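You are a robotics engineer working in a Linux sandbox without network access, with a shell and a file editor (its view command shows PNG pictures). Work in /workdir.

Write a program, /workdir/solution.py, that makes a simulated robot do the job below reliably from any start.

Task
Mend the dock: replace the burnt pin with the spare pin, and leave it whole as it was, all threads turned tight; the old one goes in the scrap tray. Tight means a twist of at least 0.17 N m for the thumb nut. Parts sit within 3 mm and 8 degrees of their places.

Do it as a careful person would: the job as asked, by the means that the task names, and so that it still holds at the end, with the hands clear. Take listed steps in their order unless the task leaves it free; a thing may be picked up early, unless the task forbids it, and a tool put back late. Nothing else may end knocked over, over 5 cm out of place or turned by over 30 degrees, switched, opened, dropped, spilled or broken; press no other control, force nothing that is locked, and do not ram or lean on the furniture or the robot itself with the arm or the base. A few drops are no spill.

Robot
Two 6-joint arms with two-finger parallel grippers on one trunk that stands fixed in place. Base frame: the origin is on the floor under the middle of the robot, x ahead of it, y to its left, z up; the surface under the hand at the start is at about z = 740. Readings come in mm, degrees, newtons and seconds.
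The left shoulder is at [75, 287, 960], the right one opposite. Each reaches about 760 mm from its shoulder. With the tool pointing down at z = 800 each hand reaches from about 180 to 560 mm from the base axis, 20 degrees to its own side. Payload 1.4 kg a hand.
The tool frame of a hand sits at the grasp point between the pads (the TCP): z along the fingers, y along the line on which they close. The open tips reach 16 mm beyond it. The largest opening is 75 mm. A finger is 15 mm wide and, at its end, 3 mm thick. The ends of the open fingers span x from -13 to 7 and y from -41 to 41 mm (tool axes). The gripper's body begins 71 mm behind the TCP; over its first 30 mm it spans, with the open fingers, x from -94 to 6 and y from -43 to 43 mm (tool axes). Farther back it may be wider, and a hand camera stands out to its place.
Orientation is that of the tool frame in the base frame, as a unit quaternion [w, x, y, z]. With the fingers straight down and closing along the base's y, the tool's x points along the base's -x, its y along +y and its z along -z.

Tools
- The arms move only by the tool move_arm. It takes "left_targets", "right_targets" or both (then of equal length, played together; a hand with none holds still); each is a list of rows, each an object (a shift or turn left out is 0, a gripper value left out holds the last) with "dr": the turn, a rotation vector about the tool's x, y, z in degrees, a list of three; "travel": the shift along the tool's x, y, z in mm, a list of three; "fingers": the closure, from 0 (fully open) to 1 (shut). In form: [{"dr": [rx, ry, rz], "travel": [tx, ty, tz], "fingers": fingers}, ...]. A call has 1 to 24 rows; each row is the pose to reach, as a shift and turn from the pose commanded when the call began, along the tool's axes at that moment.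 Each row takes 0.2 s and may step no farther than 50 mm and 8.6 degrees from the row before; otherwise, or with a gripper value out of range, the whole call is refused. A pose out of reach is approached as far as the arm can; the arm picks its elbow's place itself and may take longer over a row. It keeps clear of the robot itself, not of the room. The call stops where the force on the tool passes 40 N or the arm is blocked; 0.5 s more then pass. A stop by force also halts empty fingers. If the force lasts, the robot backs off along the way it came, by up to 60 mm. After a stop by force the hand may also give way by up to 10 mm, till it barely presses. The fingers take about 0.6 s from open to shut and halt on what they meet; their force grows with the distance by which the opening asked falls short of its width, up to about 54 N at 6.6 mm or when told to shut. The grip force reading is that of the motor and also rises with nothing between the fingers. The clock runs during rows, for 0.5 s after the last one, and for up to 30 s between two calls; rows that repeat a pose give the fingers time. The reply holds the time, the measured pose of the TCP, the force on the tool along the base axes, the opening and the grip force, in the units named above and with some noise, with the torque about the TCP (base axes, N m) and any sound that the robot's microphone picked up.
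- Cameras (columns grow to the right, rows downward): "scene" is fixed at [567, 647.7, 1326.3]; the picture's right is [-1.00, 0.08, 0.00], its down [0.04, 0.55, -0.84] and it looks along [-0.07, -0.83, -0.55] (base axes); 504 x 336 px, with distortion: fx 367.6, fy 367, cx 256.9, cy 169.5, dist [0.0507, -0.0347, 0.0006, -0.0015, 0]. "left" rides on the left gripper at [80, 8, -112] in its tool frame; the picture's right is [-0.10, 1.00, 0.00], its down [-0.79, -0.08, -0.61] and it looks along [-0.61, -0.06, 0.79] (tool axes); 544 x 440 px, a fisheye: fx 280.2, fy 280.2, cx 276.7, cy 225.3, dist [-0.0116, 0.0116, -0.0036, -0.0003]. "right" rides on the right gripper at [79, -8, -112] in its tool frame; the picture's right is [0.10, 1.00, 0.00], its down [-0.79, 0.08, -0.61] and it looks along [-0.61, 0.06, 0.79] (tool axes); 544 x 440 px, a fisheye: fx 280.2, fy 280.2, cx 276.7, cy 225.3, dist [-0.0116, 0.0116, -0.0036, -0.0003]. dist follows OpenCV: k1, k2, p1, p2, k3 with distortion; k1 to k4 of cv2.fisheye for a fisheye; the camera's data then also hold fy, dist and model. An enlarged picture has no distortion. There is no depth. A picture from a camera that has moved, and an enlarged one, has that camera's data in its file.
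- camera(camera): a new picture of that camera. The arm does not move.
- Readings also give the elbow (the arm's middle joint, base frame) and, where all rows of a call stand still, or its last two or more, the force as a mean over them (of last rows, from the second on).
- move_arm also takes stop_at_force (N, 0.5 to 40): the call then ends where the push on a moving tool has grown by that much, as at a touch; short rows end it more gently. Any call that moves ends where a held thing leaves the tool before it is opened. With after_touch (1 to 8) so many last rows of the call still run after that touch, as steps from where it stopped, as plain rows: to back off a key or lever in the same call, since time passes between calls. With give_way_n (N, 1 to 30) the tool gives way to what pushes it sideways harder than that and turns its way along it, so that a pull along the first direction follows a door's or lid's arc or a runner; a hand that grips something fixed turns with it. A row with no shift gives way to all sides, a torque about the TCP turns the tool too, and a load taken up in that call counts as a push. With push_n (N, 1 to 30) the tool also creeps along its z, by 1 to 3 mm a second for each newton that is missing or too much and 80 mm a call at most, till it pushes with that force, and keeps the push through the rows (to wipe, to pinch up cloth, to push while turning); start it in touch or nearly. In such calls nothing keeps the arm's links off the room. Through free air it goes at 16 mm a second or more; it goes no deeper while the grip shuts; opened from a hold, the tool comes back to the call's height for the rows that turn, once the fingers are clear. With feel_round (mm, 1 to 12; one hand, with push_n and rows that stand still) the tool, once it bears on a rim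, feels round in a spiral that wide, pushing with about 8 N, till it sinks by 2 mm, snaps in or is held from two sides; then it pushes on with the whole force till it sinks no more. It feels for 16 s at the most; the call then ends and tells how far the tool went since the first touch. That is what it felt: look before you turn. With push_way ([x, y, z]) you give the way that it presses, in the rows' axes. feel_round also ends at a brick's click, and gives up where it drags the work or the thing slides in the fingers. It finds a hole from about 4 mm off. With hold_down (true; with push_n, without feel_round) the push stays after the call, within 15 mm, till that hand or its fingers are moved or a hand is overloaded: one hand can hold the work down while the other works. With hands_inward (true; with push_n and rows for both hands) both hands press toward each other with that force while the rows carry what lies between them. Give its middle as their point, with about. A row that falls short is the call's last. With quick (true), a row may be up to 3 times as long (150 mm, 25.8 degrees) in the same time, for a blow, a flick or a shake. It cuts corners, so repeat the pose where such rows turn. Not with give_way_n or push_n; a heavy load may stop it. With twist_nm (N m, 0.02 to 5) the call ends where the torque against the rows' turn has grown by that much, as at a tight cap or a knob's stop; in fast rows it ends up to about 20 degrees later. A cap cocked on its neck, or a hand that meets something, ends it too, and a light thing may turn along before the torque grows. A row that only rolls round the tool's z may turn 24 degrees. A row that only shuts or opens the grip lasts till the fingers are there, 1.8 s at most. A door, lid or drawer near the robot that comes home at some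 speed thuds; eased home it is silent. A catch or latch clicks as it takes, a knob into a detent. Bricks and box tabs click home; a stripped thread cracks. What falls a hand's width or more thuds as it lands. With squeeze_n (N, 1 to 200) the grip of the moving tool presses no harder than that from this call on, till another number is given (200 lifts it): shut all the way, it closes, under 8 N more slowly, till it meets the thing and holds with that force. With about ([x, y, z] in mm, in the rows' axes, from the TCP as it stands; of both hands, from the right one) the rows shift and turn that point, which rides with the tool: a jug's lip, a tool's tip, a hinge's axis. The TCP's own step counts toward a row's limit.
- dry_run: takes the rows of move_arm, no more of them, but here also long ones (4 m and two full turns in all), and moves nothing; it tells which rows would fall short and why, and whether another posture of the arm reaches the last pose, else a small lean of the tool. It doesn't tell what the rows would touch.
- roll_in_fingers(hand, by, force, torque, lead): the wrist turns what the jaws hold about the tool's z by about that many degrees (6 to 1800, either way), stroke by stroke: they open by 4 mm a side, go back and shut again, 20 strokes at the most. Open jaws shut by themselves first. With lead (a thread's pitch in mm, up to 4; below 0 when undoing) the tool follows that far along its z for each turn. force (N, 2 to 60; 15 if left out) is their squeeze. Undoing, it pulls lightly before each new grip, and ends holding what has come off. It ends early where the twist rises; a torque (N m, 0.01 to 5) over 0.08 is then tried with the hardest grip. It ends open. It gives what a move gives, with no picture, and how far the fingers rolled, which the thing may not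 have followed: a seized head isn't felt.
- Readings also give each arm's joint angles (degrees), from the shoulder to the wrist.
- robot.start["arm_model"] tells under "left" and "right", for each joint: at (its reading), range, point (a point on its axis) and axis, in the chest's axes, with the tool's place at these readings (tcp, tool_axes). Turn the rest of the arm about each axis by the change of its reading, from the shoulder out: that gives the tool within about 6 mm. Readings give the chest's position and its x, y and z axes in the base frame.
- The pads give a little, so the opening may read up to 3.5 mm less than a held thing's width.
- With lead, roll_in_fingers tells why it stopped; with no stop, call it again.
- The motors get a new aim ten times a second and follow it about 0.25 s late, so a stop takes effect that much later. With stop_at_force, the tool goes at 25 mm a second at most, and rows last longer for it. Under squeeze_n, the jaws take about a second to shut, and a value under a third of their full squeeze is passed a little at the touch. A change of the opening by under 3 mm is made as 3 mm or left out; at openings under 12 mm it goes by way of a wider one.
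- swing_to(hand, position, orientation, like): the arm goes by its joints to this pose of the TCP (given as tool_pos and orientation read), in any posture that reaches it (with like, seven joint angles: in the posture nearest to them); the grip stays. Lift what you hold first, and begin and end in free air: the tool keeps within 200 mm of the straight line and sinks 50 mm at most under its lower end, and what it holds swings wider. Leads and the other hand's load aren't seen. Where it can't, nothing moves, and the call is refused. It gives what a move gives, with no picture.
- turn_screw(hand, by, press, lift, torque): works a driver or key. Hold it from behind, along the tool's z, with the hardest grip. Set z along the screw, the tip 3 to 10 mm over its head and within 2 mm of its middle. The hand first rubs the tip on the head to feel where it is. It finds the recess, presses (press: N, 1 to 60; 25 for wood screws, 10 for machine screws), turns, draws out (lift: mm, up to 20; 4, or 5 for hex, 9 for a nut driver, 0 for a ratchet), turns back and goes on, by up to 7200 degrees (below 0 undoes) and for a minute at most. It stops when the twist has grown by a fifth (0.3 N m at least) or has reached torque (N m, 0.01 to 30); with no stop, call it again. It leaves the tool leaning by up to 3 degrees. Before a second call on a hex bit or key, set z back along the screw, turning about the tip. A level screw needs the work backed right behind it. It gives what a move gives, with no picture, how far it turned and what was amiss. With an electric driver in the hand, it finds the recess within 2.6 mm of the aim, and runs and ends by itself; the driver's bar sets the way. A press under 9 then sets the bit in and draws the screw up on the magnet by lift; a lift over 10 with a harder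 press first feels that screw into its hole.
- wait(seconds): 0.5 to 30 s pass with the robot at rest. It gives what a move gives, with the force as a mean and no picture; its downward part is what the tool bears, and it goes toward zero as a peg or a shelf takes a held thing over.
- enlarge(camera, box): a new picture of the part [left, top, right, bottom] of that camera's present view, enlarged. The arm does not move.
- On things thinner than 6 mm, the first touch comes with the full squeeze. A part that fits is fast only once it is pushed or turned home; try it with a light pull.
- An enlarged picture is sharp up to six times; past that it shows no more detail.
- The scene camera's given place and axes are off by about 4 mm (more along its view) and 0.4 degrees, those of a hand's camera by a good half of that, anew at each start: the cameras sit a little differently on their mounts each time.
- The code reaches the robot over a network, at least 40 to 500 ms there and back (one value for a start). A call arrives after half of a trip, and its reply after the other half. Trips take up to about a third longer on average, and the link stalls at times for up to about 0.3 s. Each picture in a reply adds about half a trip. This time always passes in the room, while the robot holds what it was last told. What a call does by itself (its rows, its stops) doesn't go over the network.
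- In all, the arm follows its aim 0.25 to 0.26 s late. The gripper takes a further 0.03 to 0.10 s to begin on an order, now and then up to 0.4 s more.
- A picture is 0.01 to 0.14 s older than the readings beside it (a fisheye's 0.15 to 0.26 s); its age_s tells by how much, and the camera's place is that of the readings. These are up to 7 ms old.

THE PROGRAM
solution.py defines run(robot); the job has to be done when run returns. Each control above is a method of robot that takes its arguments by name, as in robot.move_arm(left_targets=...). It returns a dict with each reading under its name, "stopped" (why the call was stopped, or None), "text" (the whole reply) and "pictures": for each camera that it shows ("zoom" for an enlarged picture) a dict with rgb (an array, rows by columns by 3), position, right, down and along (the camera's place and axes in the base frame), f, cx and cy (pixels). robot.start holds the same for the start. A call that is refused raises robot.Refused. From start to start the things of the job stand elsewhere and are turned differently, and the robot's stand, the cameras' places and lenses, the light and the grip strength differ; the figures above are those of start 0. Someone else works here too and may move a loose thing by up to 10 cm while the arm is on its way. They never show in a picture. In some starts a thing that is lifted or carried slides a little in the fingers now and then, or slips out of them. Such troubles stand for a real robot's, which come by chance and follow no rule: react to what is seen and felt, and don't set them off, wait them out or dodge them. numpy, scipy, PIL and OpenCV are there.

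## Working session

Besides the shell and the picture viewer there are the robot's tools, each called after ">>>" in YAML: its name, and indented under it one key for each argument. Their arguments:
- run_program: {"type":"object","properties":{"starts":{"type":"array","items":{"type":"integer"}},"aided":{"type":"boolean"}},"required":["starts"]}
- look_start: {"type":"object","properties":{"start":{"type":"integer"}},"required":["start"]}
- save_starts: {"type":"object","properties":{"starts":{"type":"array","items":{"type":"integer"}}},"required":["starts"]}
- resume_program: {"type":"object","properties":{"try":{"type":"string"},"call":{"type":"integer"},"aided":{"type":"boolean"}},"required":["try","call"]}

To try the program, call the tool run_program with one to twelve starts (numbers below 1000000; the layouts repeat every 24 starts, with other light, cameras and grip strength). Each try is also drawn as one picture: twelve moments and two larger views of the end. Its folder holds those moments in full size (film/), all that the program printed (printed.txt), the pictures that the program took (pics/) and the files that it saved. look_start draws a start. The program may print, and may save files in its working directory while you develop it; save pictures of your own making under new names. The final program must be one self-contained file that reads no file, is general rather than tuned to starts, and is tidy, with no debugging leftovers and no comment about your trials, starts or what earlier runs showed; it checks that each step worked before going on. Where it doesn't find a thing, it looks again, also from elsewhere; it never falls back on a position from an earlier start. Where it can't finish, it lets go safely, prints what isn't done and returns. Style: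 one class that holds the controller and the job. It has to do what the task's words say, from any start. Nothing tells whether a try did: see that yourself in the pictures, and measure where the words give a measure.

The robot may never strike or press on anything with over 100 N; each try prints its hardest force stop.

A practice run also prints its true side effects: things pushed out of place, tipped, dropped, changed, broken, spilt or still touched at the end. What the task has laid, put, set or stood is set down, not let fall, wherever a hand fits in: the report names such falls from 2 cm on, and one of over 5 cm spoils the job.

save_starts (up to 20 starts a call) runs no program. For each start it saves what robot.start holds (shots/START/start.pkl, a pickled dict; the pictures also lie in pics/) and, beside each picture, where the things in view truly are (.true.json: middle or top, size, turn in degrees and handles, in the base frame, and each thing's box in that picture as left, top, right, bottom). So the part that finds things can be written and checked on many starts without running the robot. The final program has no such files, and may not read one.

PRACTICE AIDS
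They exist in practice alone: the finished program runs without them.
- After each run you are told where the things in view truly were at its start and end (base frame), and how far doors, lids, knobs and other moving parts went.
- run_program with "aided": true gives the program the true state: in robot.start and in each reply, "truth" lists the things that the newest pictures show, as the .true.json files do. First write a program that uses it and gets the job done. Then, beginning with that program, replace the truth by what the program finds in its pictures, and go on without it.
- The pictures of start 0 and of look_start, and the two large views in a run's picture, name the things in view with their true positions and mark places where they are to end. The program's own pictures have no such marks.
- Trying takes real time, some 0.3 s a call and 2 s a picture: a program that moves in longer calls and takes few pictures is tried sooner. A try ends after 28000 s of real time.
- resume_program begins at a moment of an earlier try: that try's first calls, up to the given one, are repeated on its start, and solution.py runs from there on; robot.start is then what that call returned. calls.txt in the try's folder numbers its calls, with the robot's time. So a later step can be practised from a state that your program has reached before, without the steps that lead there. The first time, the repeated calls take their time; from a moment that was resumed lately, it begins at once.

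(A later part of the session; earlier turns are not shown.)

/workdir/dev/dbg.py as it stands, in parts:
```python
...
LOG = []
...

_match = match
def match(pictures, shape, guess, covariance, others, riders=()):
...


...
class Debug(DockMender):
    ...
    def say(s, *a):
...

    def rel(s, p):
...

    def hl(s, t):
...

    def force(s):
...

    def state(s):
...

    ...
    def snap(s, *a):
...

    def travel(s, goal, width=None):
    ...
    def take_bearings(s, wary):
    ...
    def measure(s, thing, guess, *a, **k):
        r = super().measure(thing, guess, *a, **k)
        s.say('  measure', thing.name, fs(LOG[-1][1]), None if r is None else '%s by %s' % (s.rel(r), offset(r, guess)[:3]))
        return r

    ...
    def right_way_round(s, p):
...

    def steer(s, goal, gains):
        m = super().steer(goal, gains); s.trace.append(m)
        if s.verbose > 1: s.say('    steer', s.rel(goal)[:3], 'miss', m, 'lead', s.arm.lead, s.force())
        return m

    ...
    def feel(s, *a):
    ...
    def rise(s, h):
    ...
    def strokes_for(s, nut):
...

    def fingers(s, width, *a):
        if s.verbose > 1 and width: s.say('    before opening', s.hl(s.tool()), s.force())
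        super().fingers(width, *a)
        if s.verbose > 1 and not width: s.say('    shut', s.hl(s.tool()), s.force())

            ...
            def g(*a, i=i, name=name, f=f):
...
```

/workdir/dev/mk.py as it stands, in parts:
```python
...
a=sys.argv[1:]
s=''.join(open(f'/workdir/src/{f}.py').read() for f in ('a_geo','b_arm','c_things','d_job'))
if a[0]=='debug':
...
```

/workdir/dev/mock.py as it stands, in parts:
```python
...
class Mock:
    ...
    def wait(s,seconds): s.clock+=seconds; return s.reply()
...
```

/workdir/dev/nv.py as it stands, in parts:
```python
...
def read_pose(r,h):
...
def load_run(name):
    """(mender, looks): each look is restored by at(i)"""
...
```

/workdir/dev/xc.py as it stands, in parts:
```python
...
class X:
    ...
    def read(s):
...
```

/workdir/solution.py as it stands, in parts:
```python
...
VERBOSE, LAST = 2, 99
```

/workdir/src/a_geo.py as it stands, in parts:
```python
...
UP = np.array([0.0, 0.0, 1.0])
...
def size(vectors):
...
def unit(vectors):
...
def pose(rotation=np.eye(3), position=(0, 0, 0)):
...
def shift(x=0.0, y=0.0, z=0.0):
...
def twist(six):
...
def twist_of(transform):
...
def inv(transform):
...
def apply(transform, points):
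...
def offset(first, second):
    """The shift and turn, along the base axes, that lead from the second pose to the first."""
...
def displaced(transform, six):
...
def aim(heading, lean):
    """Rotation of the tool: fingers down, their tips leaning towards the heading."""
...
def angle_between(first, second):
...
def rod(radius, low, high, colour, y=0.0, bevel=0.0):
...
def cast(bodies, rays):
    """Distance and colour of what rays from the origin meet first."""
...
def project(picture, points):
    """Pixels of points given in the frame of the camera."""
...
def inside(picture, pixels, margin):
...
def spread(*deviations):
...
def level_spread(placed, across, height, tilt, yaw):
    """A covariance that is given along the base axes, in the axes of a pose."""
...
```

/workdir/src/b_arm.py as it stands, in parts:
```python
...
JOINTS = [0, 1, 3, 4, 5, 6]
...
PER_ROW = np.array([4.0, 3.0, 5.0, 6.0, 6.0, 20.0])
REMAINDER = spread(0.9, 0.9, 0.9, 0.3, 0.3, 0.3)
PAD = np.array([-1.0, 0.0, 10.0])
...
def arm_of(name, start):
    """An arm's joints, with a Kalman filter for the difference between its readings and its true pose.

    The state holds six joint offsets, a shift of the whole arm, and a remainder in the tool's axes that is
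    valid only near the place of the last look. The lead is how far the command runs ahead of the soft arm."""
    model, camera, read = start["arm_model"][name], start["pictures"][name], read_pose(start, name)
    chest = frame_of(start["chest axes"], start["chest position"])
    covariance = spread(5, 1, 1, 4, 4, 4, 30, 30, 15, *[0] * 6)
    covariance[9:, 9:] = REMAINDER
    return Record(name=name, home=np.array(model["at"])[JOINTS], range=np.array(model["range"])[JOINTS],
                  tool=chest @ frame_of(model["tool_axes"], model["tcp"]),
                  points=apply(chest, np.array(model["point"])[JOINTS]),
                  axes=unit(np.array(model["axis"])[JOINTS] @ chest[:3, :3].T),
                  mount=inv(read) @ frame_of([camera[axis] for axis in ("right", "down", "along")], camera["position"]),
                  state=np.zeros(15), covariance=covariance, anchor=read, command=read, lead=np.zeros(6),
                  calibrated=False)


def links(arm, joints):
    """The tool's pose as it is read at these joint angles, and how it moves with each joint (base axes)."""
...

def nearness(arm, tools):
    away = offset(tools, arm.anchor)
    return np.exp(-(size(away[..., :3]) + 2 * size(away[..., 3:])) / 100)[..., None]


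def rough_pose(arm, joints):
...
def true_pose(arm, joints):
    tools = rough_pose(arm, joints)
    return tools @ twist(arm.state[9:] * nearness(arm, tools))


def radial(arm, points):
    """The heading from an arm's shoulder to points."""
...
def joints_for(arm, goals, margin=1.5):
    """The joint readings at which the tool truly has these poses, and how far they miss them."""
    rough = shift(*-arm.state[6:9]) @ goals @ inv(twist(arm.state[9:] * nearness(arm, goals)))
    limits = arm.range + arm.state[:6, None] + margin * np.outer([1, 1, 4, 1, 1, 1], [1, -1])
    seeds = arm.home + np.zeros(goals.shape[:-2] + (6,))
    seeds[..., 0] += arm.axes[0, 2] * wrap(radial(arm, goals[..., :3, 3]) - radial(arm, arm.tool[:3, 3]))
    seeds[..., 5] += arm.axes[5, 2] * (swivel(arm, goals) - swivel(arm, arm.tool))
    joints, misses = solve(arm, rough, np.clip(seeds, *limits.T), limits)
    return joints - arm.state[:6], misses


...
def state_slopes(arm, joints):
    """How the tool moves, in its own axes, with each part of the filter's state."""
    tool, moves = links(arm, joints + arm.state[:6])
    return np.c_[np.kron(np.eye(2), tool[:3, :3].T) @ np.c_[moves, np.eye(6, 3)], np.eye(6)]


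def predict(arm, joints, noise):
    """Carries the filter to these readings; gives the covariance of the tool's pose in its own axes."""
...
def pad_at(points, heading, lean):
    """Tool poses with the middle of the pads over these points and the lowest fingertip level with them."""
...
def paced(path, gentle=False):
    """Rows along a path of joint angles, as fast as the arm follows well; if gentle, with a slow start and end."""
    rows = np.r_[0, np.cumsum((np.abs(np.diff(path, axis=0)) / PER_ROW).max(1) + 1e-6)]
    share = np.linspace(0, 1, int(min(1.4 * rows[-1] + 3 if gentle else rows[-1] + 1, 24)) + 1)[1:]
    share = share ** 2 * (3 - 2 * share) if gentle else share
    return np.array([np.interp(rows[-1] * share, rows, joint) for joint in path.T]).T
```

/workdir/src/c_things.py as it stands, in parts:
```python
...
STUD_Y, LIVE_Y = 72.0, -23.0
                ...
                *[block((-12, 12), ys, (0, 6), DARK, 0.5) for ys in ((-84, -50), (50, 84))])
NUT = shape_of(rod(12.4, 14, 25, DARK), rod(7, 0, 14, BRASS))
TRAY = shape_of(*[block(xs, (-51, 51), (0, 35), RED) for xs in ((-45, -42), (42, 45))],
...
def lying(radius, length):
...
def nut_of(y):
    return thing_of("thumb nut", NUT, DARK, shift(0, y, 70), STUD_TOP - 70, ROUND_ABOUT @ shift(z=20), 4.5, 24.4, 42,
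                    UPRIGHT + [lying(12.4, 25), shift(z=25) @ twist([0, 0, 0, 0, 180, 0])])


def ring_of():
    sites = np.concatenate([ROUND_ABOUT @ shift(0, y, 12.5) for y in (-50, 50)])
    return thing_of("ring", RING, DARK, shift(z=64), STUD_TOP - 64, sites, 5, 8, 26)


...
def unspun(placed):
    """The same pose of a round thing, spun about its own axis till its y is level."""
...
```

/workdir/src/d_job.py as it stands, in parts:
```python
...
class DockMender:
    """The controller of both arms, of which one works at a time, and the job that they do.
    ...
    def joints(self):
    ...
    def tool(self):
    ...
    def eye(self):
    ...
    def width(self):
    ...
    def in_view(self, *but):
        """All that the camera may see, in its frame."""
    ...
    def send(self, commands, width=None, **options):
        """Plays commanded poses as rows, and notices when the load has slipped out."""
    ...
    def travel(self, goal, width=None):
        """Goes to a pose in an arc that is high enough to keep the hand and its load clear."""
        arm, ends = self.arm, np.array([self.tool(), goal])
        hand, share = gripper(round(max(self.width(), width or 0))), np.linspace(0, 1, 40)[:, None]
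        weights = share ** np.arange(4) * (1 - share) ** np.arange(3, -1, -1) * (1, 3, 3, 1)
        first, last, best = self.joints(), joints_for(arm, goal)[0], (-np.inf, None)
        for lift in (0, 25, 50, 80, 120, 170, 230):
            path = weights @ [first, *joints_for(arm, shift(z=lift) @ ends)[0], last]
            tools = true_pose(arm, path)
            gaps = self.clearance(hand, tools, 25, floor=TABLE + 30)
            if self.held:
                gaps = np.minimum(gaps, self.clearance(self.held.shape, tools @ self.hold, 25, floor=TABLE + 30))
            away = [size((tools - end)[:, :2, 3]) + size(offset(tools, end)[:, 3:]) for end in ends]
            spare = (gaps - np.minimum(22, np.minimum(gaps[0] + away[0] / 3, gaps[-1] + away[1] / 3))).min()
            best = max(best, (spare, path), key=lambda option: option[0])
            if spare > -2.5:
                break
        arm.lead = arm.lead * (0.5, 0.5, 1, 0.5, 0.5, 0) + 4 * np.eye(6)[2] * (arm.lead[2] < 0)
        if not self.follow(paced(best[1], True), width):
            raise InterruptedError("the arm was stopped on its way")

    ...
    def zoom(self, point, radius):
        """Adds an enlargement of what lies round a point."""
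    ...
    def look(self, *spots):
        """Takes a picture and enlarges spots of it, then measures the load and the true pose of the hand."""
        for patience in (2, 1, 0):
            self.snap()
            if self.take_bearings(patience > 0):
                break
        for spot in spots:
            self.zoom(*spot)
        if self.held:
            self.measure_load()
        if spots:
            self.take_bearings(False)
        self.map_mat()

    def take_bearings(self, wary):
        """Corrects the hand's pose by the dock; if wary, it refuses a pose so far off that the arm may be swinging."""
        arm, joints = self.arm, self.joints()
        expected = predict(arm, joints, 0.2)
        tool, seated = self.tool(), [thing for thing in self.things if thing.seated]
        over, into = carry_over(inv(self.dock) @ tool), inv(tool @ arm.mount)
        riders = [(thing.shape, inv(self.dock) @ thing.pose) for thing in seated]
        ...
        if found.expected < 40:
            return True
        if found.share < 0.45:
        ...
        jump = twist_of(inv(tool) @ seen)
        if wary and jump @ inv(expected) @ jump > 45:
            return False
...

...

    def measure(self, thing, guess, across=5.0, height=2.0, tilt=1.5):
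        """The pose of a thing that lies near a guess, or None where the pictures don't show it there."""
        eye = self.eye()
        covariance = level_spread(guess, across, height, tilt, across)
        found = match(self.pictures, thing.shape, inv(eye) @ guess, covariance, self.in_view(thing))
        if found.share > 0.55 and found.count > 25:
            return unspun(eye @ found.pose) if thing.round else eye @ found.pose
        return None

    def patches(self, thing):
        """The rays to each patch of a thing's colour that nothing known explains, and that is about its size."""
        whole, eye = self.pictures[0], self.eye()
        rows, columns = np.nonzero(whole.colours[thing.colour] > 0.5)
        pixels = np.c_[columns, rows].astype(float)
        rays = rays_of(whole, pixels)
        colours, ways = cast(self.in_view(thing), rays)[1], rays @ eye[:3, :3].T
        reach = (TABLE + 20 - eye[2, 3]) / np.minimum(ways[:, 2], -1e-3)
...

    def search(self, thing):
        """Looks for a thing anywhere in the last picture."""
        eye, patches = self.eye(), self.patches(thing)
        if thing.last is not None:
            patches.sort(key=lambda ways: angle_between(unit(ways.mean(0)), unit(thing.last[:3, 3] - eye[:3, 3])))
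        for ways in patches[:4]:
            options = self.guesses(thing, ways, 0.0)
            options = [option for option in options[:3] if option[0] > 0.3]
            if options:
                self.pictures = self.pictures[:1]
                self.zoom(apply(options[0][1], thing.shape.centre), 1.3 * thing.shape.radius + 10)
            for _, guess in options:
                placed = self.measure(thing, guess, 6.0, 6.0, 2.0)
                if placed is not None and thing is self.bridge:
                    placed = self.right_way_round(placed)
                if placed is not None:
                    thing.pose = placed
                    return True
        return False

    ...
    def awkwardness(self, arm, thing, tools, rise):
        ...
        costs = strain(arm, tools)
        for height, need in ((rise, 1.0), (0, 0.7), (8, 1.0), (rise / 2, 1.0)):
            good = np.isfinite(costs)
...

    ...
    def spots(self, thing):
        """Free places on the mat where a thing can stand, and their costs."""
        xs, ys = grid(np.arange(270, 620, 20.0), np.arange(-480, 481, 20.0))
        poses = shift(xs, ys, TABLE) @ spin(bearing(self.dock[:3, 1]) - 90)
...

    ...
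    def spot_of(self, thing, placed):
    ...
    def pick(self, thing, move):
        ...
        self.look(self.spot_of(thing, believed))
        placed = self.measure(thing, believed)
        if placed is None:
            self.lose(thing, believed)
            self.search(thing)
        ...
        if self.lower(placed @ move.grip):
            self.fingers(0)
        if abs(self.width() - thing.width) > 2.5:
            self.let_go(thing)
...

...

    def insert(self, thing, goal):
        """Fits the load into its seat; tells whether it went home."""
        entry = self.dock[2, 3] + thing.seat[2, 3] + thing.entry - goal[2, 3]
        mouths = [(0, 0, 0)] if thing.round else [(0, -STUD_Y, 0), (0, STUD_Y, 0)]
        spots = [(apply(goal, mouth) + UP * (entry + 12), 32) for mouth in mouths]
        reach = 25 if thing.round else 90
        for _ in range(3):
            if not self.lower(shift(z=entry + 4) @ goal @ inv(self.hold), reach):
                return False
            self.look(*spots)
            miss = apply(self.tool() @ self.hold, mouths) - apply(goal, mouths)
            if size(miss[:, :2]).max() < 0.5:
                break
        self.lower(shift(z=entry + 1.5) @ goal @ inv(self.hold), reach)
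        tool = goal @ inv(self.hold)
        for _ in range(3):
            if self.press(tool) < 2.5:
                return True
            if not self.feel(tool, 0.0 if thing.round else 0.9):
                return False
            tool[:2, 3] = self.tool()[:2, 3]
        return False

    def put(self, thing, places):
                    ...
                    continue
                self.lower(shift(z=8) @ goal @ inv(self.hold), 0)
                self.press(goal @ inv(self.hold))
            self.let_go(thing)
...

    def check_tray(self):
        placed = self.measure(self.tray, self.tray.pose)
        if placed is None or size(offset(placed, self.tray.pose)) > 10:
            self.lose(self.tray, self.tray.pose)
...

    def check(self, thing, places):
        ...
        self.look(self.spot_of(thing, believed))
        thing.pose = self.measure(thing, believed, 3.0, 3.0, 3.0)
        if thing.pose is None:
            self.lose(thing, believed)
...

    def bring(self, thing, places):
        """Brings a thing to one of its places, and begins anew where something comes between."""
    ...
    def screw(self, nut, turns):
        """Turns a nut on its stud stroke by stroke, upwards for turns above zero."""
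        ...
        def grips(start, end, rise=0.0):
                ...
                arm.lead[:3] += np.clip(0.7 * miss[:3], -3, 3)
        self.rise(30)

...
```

```bash
cd /workdir/dev; sed -i "s/^_match = match$/_match = globals().get('_match', match)/" dbg.py; cat > n4.py <<'E'
import nv; from nv import *
from scipy.optimize import least_squares
D={}
for name in ('013_start8','013_start0'):
  m,L,at=load_run(name); rows=[]
  for l in L[2:]:
    at(l['n'])
    if m.arm.name!='right': continue
    q=np.array(m.reading['right_joint angles'])[JOINTS]; qs=m.joints()
    nv.DockMender.take_bearings(m,False); f=nv.LOG[-1][1]
    rows.append((qs,m.tool(),f.count,q,read_pose(m.reading,'right')))
  D[name]=([r for r in rows if r[2]>150],m.arms[0])
pickle.dump(D,open('/tmp/D.pkl','wb'))
E
python3 n4.py; cat > n5.py <<'E'
from nv import *
from scipy.optimize import least_squares
for name,(rows,arm) in pickle.load(open('/tmp/D.pkl','rb')).items():
  Q=np.array([r[0] for r in rows]); T=np.array([r[1] for r in rows]); R=np.array([r[3] for r in rows]); print(name,len(Q),'solved-read',np.abs(Q-R).max(0),'fk-read',np.abs(offset(links(arm,R)[0],np.array([r[4] for r in rows]))).max(0))
  J=links(arm,Q)[1]; g=J[:,2,:]/np.radians(1)/400
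  def run(tag,F,n):
    def res(x): return (offset(T,shift(*x[6:9])@links(arm,Q+x[:6]+F(x[9:]))[0])*[1,1,1,3,3,3]).ravel()
    r=least_squares(lambda x:np.r_[res(x),x[9:]*.1],np.zeros(9+n)); e=res(r.x).reshape(-1,6)/[1,1,1,3,3,3]; print('  %-10s'%tag,e.std(0),np.abs(e[:,:3]).max().round(1),r.x)
  run('plain',lambda x:0,0)
  for j in range(6): run('gain%d'%j,lambda x:np.eye(6)[j]*x[0]*(Q-Q.mean(0))/57,1)
  run('gains',lambda x:x*(Q-Q.mean(0))/57,6)
  run('grav',lambda x:np.r_[0,x,0,0]*(g-g.mean(0)),3)
E
python3 n5.py
```

```text
013_start8 19 solved-read [0.1  0.44 0.88 0.48 0.13 0.12] fk-read [0.81 0.44 0.76 0.14 0.12 0.13]
  plain      [1.25 2.07 1.18 0.24 0.23 0.13] 3.6 [ 2.61  1.34 -1.64  4.73  1.68  2.02 18.82 -8.65 -1.82]
  gain0      [1.29 1.34 1.19 0.25 0.22 0.22] 2.4 [  2.55   2.18  -2.21   4.36   1.67   1.98  16.35 -10.56   1.87  -1.07]
  gain1      [1.34 1.95 0.91 0.28 0.2  0.13] 3.2 [ 2.74  0.53 -1.27  5.13  1.72  2.17 20.98 -8.12 -6.05  0.67]
  gain2      [1.28 2.01 1.14 0.27 0.21 0.13] 3.4 [ 2.71  1.03 -1.29  4.68  1.7   2.12 19.99 -8.66 -2.68 -0.19]
  gain3      [1.18 2.   1.2  0.3  0.2  0.13] 3.7 [ 2.71  1.3  -1.3   4.43  1.71  2.14 19.68 -9.02 -0.81  0.4 ]
  gain4      [1.27 2.06 1.18 0.24 0.23 0.13] 3.6 [ 2.61  1.35 -1.64  4.72  1.68  2.02 18.81 -8.65 -1.79  0.05]
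  gain5      [1.25 2.07 1.18 0.24 0.23 0.13] 3.6 [ 2.61  1.34 -1.64  4.72  1.68  2.02 18.83 -8.66 -1.82 -0.02]
  gains      [0.96 1.21 1.18 0.28 0.18 0.25] 2.8 [  2.45   2.65  -2.82   4.5    1.66   1.91  14.96 -10.66   2.83  -1.22   1.04   1.04   0.92  -0.14   0.03]
  grav       [1.04 1.79 0.94 0.23 0.19 0.13] 3.1 [  2.56   0.24  -1.79   5.94   1.71   2.02  20.18  -6.66 -10.24  -2.49   6.7   -3.55]
013_start0 10 solved-read [0.08 0.2  0.33 0.17 0.08 0.12] fk-read [0.55 0.61 0.38 0.08 0.05 0.13]
  plain      [0.87 1.28 1.03 0.2  0.16 0.13] 2.6 [  4.62  -0.04  -0.73  -2.81   0.12   4.62   3.55 -37.95  -1.47]
  gain0      [0.77 0.54 0.94 0.21 0.16 0.13] 1.8 [  4.64   0.73  -1.39  -2.98   0.11   4.67   1.05 -39.45   1.36  -1.21]
  gain1      [1.02 0.99 0.77 0.23 0.12 0.13] 2.6 [  4.72  -1.02  -0.09  -2.49   0.14   4.73   6.54 -37.43  -5.85   0.83]
  gain2      [0.9  1.13 1.   0.24 0.12 0.13] 2.4 [  4.73  -0.54  -0.05  -2.99   0.14   4.74   5.43 -38.09  -2.28  -0.28]
  gain3      [0.86 1.26 1.04 0.22 0.14 0.13] 2.6 [  4.66  -0.09  -0.56  -2.93   0.13   4.66   3.88 -38.11  -1.16   0.12]
  gain4      [0.86 1.28 1.03 0.2  0.15 0.13] 2.6 [  4.63  -0.04  -0.73  -2.81   0.12   4.63   3.58 -37.98  -1.5   -0.1 ]
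  gain5      [0.87 1.28 1.03 0.2  0.16 0.13] 2.6 [  4.62  -0.04  -0.73  -2.81   0.12   4.62   3.55 -37.96  -1.47  -0.01]
  gains      [0.75 0.52 0.87 0.21 0.15 0.12] 1.8 [  4.62   0.48  -1.56  -2.55   0.11   4.65   1.51 -39.    -1.17  -1.18   0.55   0.25  -0.02  -0.37   0.04]
  grav       [1.   0.89 0.81 0.18 0.16 0.13] 2.4 [  4.66  -1.31  -0.45  -1.85   0.13   4.68   6.79 -36.79  -9.4   -2.48   4.16  -3.37]
```

```bash
cd /workdir; cat > dev/ed.py <<'E'
class Ed:
    def __init__(s,f): s.f='/workdir/src/'+f+'.py'; s.s=open(s.f).read()
    def rep(s,a,b):
        assert s.s.count(a)==1,(s.s.count(a),a); s.s=s.s.replace(a,b); return s
    def between(s,a,b,new):
        assert s.s.count(a)==1,(s.s.count(a),a); i=s.s.index(a); j=s.s.index(b,i+len(a)); s.s=s.s[:i]+new+s.s[j:]; return s
    def method(s,name,new):
        """replaces a method (or function) up to the next one"""
        import re
        m=re.search(r'^( *)def '+name+r'\(',s.s,re.M); ind=m.group(1)
        n=re.search(r'^(?:'+ind+r'(?:def |# ---|@)|\S)',s.s[m.end():].split('\n',1)[1],re.M)
        j=m.end()+len(s.s[m.end():].split('\n',1)[0])+1+n.start() if n else len(s.s)
        s.s=s.s[:m.start()]+(new.strip('\n')+('\n\n' if ind and s.s[j:j+1]==' ' else '\n\n\n') if new.strip() else '')+s.s[j:]; return s
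    def save(s): open(s.f,'w').write(s.s)
E
cd dev; python3 - <<'E'
from ed import Ed
e=Ed('b_arm')
e.rep("REMAINDER = spread(0.9, 0.9, 0.9, 0.3, 0.3, 0.3)","REMAINDER = spread(2.0, 2.0, 1.6, 0.3, 0.3, 0.3)")
e.rep("a remainder in the tool's axes that is\n    valid only","a remainder that is\n    valid only")
e.method('nearness','''
def nearness(arm, tools):
    away = (tools - arm.anchor)[..., :3, :]
    return np.exp(-((size(away[..., 3]) + 150 * size(away[..., 2])) / 170) ** 2)[..., None]
''')
e.rep("return tools @ twist(arm.state[9:] * nearness(arm, tools))","return displaced(tools, arm.state[9:] * nearness(arm, tools))")
e.rep("shift(*-arm.state[6:9]) @ goals @ inv(twist(arm.state[9:] * nearness(arm, goals)))","shift(*-arm.state[6:9]) @ displaced(goals, -arm.state[9:] * nearness(arm, goals))")
e.rep("return np.c_[np.kron(np.eye(2), tool[:3, :3].T) @ np.c_[moves, np.eye(6, 3)], np.eye(6)]","return np.kron(np.eye(2), tool[:3, :3].T) @ np.c_[moves, np.eye(6, 3), np.eye(6)]")
e.save()
e=Ed('c_things'); e.rep("rod(12.4, 14","rod(12.48, 14").rep("lying(12.4, 25)","lying(12.5, 25)").rep("4.5, 24.4, 42","4.5, 24, 42").rep("sites, 5, 8, 26","sites, 5, 7.5, 26").save()
e=Ed('d_job')
e.method('glide','''
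    def glide(self, goal, step=5.0):
        """Goes straight to a pose that is near."""
        arm = self.arm
        way = offset(displaced(links(arm, joints_for(arm, goal, 0.5)[0])[0], arm.lead), arm.command)
        share = np.linspace(0, 1, int(min(size(way) / step, 20)) + 3)[1:, None]
        return self.send(displaced(arm.command, way * share ** 2 * (3 - 2 * share)), quick=True)
''')
e.rep("arm, ends = self.arm, np.array([self.tool(), goal])","arm, ends = self.arm, np.array([self.tool(), shift(z=4) @ goal])")
e.rep("joints_for(arm, goal)[0], (-np.inf, None)","joints_for(arm, ends[1])[0], (-np.inf, None)")
e.rep("arm.lead = arm.lead * (0.5, 0.5, 1, 0.5, 0.5, 0) + 4 * np.eye(6)[2] * (arm.lead[2] < 0)","arm.lead = arm.lead * (0.5, 0.5, 1, 0.5, 0.5, 0)")
e.method('steer','''
    def steer(self, goal, across=0.0, height=0.0):
        """Glides to a pose and adds these shares of what is missing to the lead; gives what is missing."""
        if not self.glide(goal):
            raise InterruptedError("the arm was stopped")
        miss, limit = offset(goal, self.tool()), np.repeat([20, 4], 3)
        self.arm.lead = np.clip(self.arm.lead + miss * np.insert(np.full(5, across), 2, height), -limit, limit)
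        return miss
''')
e.method('lower','''
    def lower(self, goal, tolerance=2.0):
        """Lowers the tool through free air onto a pose; tells whether nothing was in the way.

        The joints' friction is steady only while the arm keeps sinking, so it starts higher up for a second go."""
        for _ in range(3):
            if self.tool()[2, 3] - goal[2, 3] < 15:
                self.steer(shift(z=25) @ goal)
            for height, share in ((12, 0.9), (8, 0.5), (4, 0.3), (0, 0.0)):
                miss = self.steer(shift(z=height) @ goal, 0.7, share)
                if miss[2] < -6 and height < 12:
                    return False
            if size(miss[:2]) < tolerance and abs(miss[2]) < 3:
                break
        return True
''')
e.method('press','''
    def press(self, goal, depth=4.0):
        """Lowers the tool till it bears lightly on something; gives how far it then is above the goal."""
        height = above = self.tool()[2, 3] - goal[2, 3]
        while height > -depth:
            height, before = max(height - 5, -depth), above
            above = height - self.steer(shift(z=height) @ goal)[2]
            if above - height > 5 and before - above < 1.5:
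                break
        return above
''')
e.rep("expected = predict(arm, joints, 0.2)","expected = predict(arm, joints, 0.1)")
e.rep("for patience in (2, 1, 0):\n            self.snap()\n            if self.take_bearings(patience > 0):","for wary in (True, False):\n            self.snap()\n            if self.take_bearings(wary):")
e.rep("jump @ inv(expected) @ jump > 45","jump @ inv(expected) @ jump > 30")
e.method('measure','''
    def measure(self, thing, guess, across=5.0, height=2.0, tilt=1.5):
        """Fits a thing that lies near a guess; the result holds its pose in the base frame."""
        eye = self.eye()
        covariance = level_spread(guess, across, height, tilt, across)
        found = match(self.pictures, thing.shape, inv(eye) @ guess, covariance, self.in_view(thing))
        found.pose = unspun(eye @ found.pose) if thing.round else eye @ found.pose
        found.good = found.share > 0.55 and found.count > 25
        return found

    def exposed(self, thing, placed):
        """The share of a thing that is in the picture and hidden by nothing else."""
        points = apply(inv(self.eye()) @ placed, thing.shape.points)
        free = cast(self.in_view(thing), unit(points))[0] > size(points) - 2
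        return (free & inside(self.pictures[0], project(self.pictures[0], points), 4)).mean()
''')
e.method('search','''
    def search(self, thing):
        """Looks for a thing anywhere in the last picture."""
        eye, patches = self.eye(), self.patches(thing)
        if thing.last is not None:
            patches.sort(key=lambda ways: angle_between(unit(ways.mean(0)), unit(thing.last[:3, 3] - eye[:3, 3])))
        for ways in patches[:4]:
            guesses = [guess for score, guess in self.guesses(thing, ways, 0.0)[:4]
                       if score > 0.3 and self.exposed(thing, guess) > 0.6]
            if not guesses:
                continue
            self.pictures = self.pictures[:1]
            self.zoom(apply(guesses[0], thing.shape.centre), 1.3 * thing.shape.radius + 10)
            found = max((self.measure(thing, guess, 6.0, 6.0, 2.0) for guess in guesses), key=lambda found: found.share)
            if found.good and found.share > 0.65:
                thing.pose = self.right_way_round(found.pose) if thing is self.bridge else found.pose
                break
        return thing.pose is not None
''')
e.rep("""        placed = self.measure(thing, believed)
        if placed is None:
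""","""        found = self.measure(thing, believed)
        if not found.good:
""").rep("        thing.pose = placed\n        if size(offset(placed, believed))","        thing.pose = placed = found.pose\n        if size(offset(placed, believed))")
e.rep("""        placed = self.measure(self.tray, self.tray.pose)
        if placed is None or size(offset(placed, self.tray.pose)) > 10:""","""        found = self.measure(self.tray, self.tray.pose)
        if not found.good or size(offset(found.pose, self.tray.pose)) > 10:""")
e.rep("""        thing.pose = self.measure(thing, believed, 3.0, 3.0, 3.0)
        if thing.pose is None:""","""        found = self.measure(thing, believed, 3.0, 3.0, 3.0)
        thing.pose = found.pose
        if not found.good:""")
e.rep("((rise, 1.0), (0, 0.7), (8, 1.0), (rise / 2, 1.0))","((rise, 1.0), (0, -4 if self.held else 0.7), (8, 1.0), (rise / 2, 1.0))")
e.rep("np.arange(270, 620, 20.0)","np.arange(310, 620, 20.0)")
e.rep("""                self.lower(shift(z=8) @ goal @ inv(self.hold), 0)
""","""                self.steer(shift(z=11) @ goal @ inv(self.hold), 0.7, 0.9)
""")
e.method('insert','''
    def insert(self, thing, goal):
        """Fits the load into its seat; tells whether it went home."""
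        entry = self.dock[2, 3] + thing.seat[2, 3] + thing.entry - goal[2, 3]
        mouths = [(0, 0, 0)] if thing.round else [(0, -STUD_Y, 0), (0, STUD_Y, 0)]
        spots = [(apply(goal, mouth) + UP * (entry + 12), 32) for mouth in mouths]
        for _ in range(3):
            if not self.lower(shift(z=entry + 4) @ goal @ inv(self.hold), np.inf):
                return False
            self.look(*spots)
            if size((apply(self.tool() @ self.hold, mouths) - apply(goal, mouths))[:, :2]).max() < 1.6:
                break
        tool = goal @ inv(self.hold)
        self.steer(shift(z=entry + 1.5) @ tool, 0.7)
        for _ in range(3):
            if self.press(tool) < 2.5:
                return True
            if not self.feel(tool, 0.0 if thing.round else 0.9):
                return False
            tool[:2, 3] = self.tool()[:2, 3]
        return False
''')
e.between("            self.fingers(0)\n            if abs(self.width() - nut.width) > 2.5:","        self.rise(30)",'''            self.follow(paced(grips(first, last, rise)), nut.width - 7, first=True)
            if abs(self.width() - nut.width) > 2.5:
                raise InterruptedError("the fingers missed the thumb nut")
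            nut.pose = shift(z=rise) @ nut.pose
            path = grips(last, first if stroke < count - 1 else last)
            self.follow(paced(path), 38, first=True)
            miss = offset(true_pose(arm, path[-1]), self.tool())
            arm.lead[:3] += np.clip(0.7 * miss[:3], -3, 3)
''')
e.method('follow','''
    def follow(self, path, width=None, first=False, **options):
        """Follows rows of joint angles; the fingers take a width on the way, or else first."""
        commands = displaced(links(self.arm, path)[0], self.arm.lead)
        return self.send(np.concatenate([self.arm.command[None]] * first + [commands]), width, quick=True, **options)
''')
e.save()
e=Ed('b_arm'); e.rep("else rows[-1] + 1, 24))","else rows[-1] + 1, 23))").save()
s=open('dbg.py').read()
s=s.replace("None if r is None else '%s by %s' % (s.rel(r), offset(r, guess)[:3]))","'%s by %s' % (s.rel(r.pose), offset(r.pose, guess)[:3]))")
s=s.replace("def steer(s, goal, gains):\n        m = super().steer(goal, gains)","def steer(s, goal, *a):\n        m = super().steer(goal, *a)")
s=s.replace("    def fingers(s, width, *a):","""    def follow(s, path, width=None, first=False, **k):
        r = super().follow(path, width, first, **k)
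        if first and s.verbose > 1: s.say('    stroke', len(path), s.hl(s.tool()), s.force())
        return r

    def insert(s, thing, goal):
        r = super().insert(thing, goal); s.say('  insert', r, s.rel(s.tool() @ s.hold)); return r

    def fingers(s, width, *a):""")
open('dbg.py','w').write(s)
E
cat > x1.py <<'E'

def put_on(s, nut):
    s.bring(nut, s.seats)
    s.screw(nut, -5.4)
    arm, lean, headings = s.strokes_for(nut)
    point = apply(nut.pose, nut.sites[0, :3, 3] - UP * (nut.sink - 1.0))
    G = lambda h: joints_for(arm, pad_at(point, np.array(h, float), lean), 0.5)[0]
    s.travel(shift(z=30) @ true_pose(arm, G(headings[-1])), 38); s.look(s.spot_of(nut, nut.pose)); s.measure(nut, nut.pose)
    for k in range(4):
        s.lower(true_pose(arm, G(headings[-1]))); s.fingers(0); done = False
        if nut is s.nuts[0]:
            for h in np.arange(headings[-1], headings[0], -6.0):
                s.follow(G([h - 3, h - 6, h - 6, h - 6])); s.say('   inc', round(h - 6), s.hl(s.tool()), s.force(), s.reading['text'][-80:] if 'ound' in s.reading['text'] else '')
                if abs(s.reading[arm.name + '_ft_torque'][2]) > .45: done = True; break
        else:
            hs = np.arange(headings[-1], headings[0], -8.0)[1:]
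            for part in np.array_split(hs, 2):
                done = not s.follow(G(part), twist_nm=0.2); s.say('   twist', part[-1], s.hl(s.tool()), s.force())
                if done: s.wait(1); s.say(s.force()); break
        s.fingers(38); s.rise(30)
        if done: break
        s.travel(shift(z=30) @ true_pose(arm, G(headings[-1])), 38)
    s.look(s.spot_of(nut, nut.pose)); s.measure(nut, nut.pose)
Debug.put_on = put_on
_survey = DockMender.survey
def survey(s):
    _survey(s)
    arm = s.arm
    for lean, z in ((15, 765), (30, 765), (15, 830)):
      for x in (240, 270, 300):
        ys = np.arange(-300, 201, 50.); P = np.c_[x + 0 * ys, ys, z + 0 * ys]
        rows = [{"travel": r[:3].tolist(), "dr": r[3:].tolist()} for r in twist_of(inv(arm.command) @ pose(aim(radial(arm, P), lean), P))]
        try: print('DRY', lean, z, x, s.robot.dry_run(right_targets=rows)['text'][:420])
        except Exception as e: print('DRY', e)
if VERBOSE > 1: Debug.survey = survey
E
timeout 500 python3 mock.py 500 -50 414 -224 2>&1 | grep -i "TRUE \|Stopped\|anew\|MOCK\|Error\|DETOUR\|line " | grep -v "rise\|insert\|calibr" | cut -c1-200; cd ..; python3 dev/mk.py debug 2 99 - - x1.py
```

```text
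MOCK collision -1.0 [316.8  68.6 756. ]
  TRUE thumb nut [  0.  -72.   70.5   0.    0.    0. ] 0.5001358796867313
  TRUE thumb nut [-0.2 71.9 70.5  0.   0.   0. ] 0.4998174256042292
  TRUE ring [ 0. -0. 64. -0. -0. -0.] 
  TRUE bridge [-0.   0.7 54.1  0.1  0.1 -0. ] 
  TRUE burnt pin [ 59.4 299.9   4.    0.1   0.1  90.1] 
  TRUE blue pin [  0. -23.  22.   0.   0.   0.] 
  TRUE spare pin [ -0.    0.1  22.   -0.1  -0.  -30.4] 
  TRUE scrap tray [ 60. 300.   0.   0.   0.   0.] 
1678 lines
```

```bash
cd /workdir; ls; ls dev runs src; wc -l src/*.py solution.py; cat dev/x1.py
```

```text
dev
mont.py
pics
runs
shots
solution.py
src
start0
dev:
base.py
build.sh
dbg.py
dims.py
dv.py
e1.py
e2.py
e3.py
e4.py
e5.py
e6.py
e7.py
e8.py
e9.py
ed.py
geo.py
kin.py
ld.py
mk.py
mock.py
n1.py
n2.py
n3.py
n4.py
n5.py
nv.py
parts.py
t1.py
t10.py
t11.py
t12.py
t13.py
t14.py
t15.py
t2.py
t3.py
t4.py
t5.py
t6.py
t7.py
t8.py
t9.py
x1.py
xc.py

runs:
002_start0
003_start0
004_start0
005_start0
006_start0
007_start0
008_start0
009_start0
010_start0
011_start0
012_start0
013_start0
013_start8

src:
a_geo.py
b_arm.py
c_things.py
d_job.py
   434 src/a_geo.py
   160 src/b_arm.py
    93 src/c_things.py
   774 src/d_job.py
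  1677 solution.py
  3138 total

def put_on(s, nut):
    s.bring(nut, s.seats)
    s.screw(nut, -5.4)
    arm, lean, headings = s.strokes_for(nut)
    point = apply(nut.pose, nut.sites[0, :3, 3] - UP * (nut.sink - 1.0))
    G = lambda h: joints_for(arm, pad_at(point, np.array(h, float), lean), 0.5)[0]
    s.travel(shift(z=30) @ true_pose(arm, G(headings[-1])), 38); s.look(s.spot_of(nut, nut.pose)); s.measure(nut, nut.pose)
    for k in range(4):
        s.lower(true_pose(arm, G(headings[-1]))); s.fingers(0); done = False
        if nut is s.nuts[0]:
            for h in np.arange(headings[-1], headings[0], -6.0):
                s.follow(G([h - 3, h - 6, h - 6, h - 6])); s.say('   inc', round(h - 6), s.hl(s.tool()), s.force(), s.reading['text'][-80:] if 'ound' in s.reading['text'] else '')
                if abs(s.reading[arm.name + '_ft_torque'][2]) > .45: done = True; break
        else:
            hs = np.arange(headings[-1], headings[0], -8.0)[1:]
            for part in np.array_split(hs, 2):
                done = not s.follow(G(part), twist_nm=0.2); s.say('   twist', part[-1], s.hl(s.tool()), s.force())
                if done: s.wait(1); s.say(s.force()); break
        s.fingers(38); s.rise(30)
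        if done: break
        s.travel(shift(z=30) @ true_pose(arm, G(headings[-1])), 38)
    s.look(s.spot_of(nut, nut.pose)); s.measure(nut, nut.pose)
Debug.put_on = put_on
_survey = DockMender.survey
def survey(s):
    _survey(s)
    arm = s.arm
    for lean, z in ((15, 765), (30, 765), (15, 830)):
      for x in (240, 270, 300):
        ys = np.arange(-300, 201, 50.); P = np.c_[x + 0 * ys, ys, z + 0 * ys]
        rows = [{"travel": r[:3].tolist(), "dr": r[3:].tolist()} for r in twist_of(inv(arm.command) @ pose(aim(radial(arm, P), lean), P))]
        try: print('DRY', lean, z, x, s.robot.dry_run(right_targets=rows)['text'][:420])
        except Exception as e: print('DRY', e)
if VERBOSE > 1: Debug.survey = survey
```

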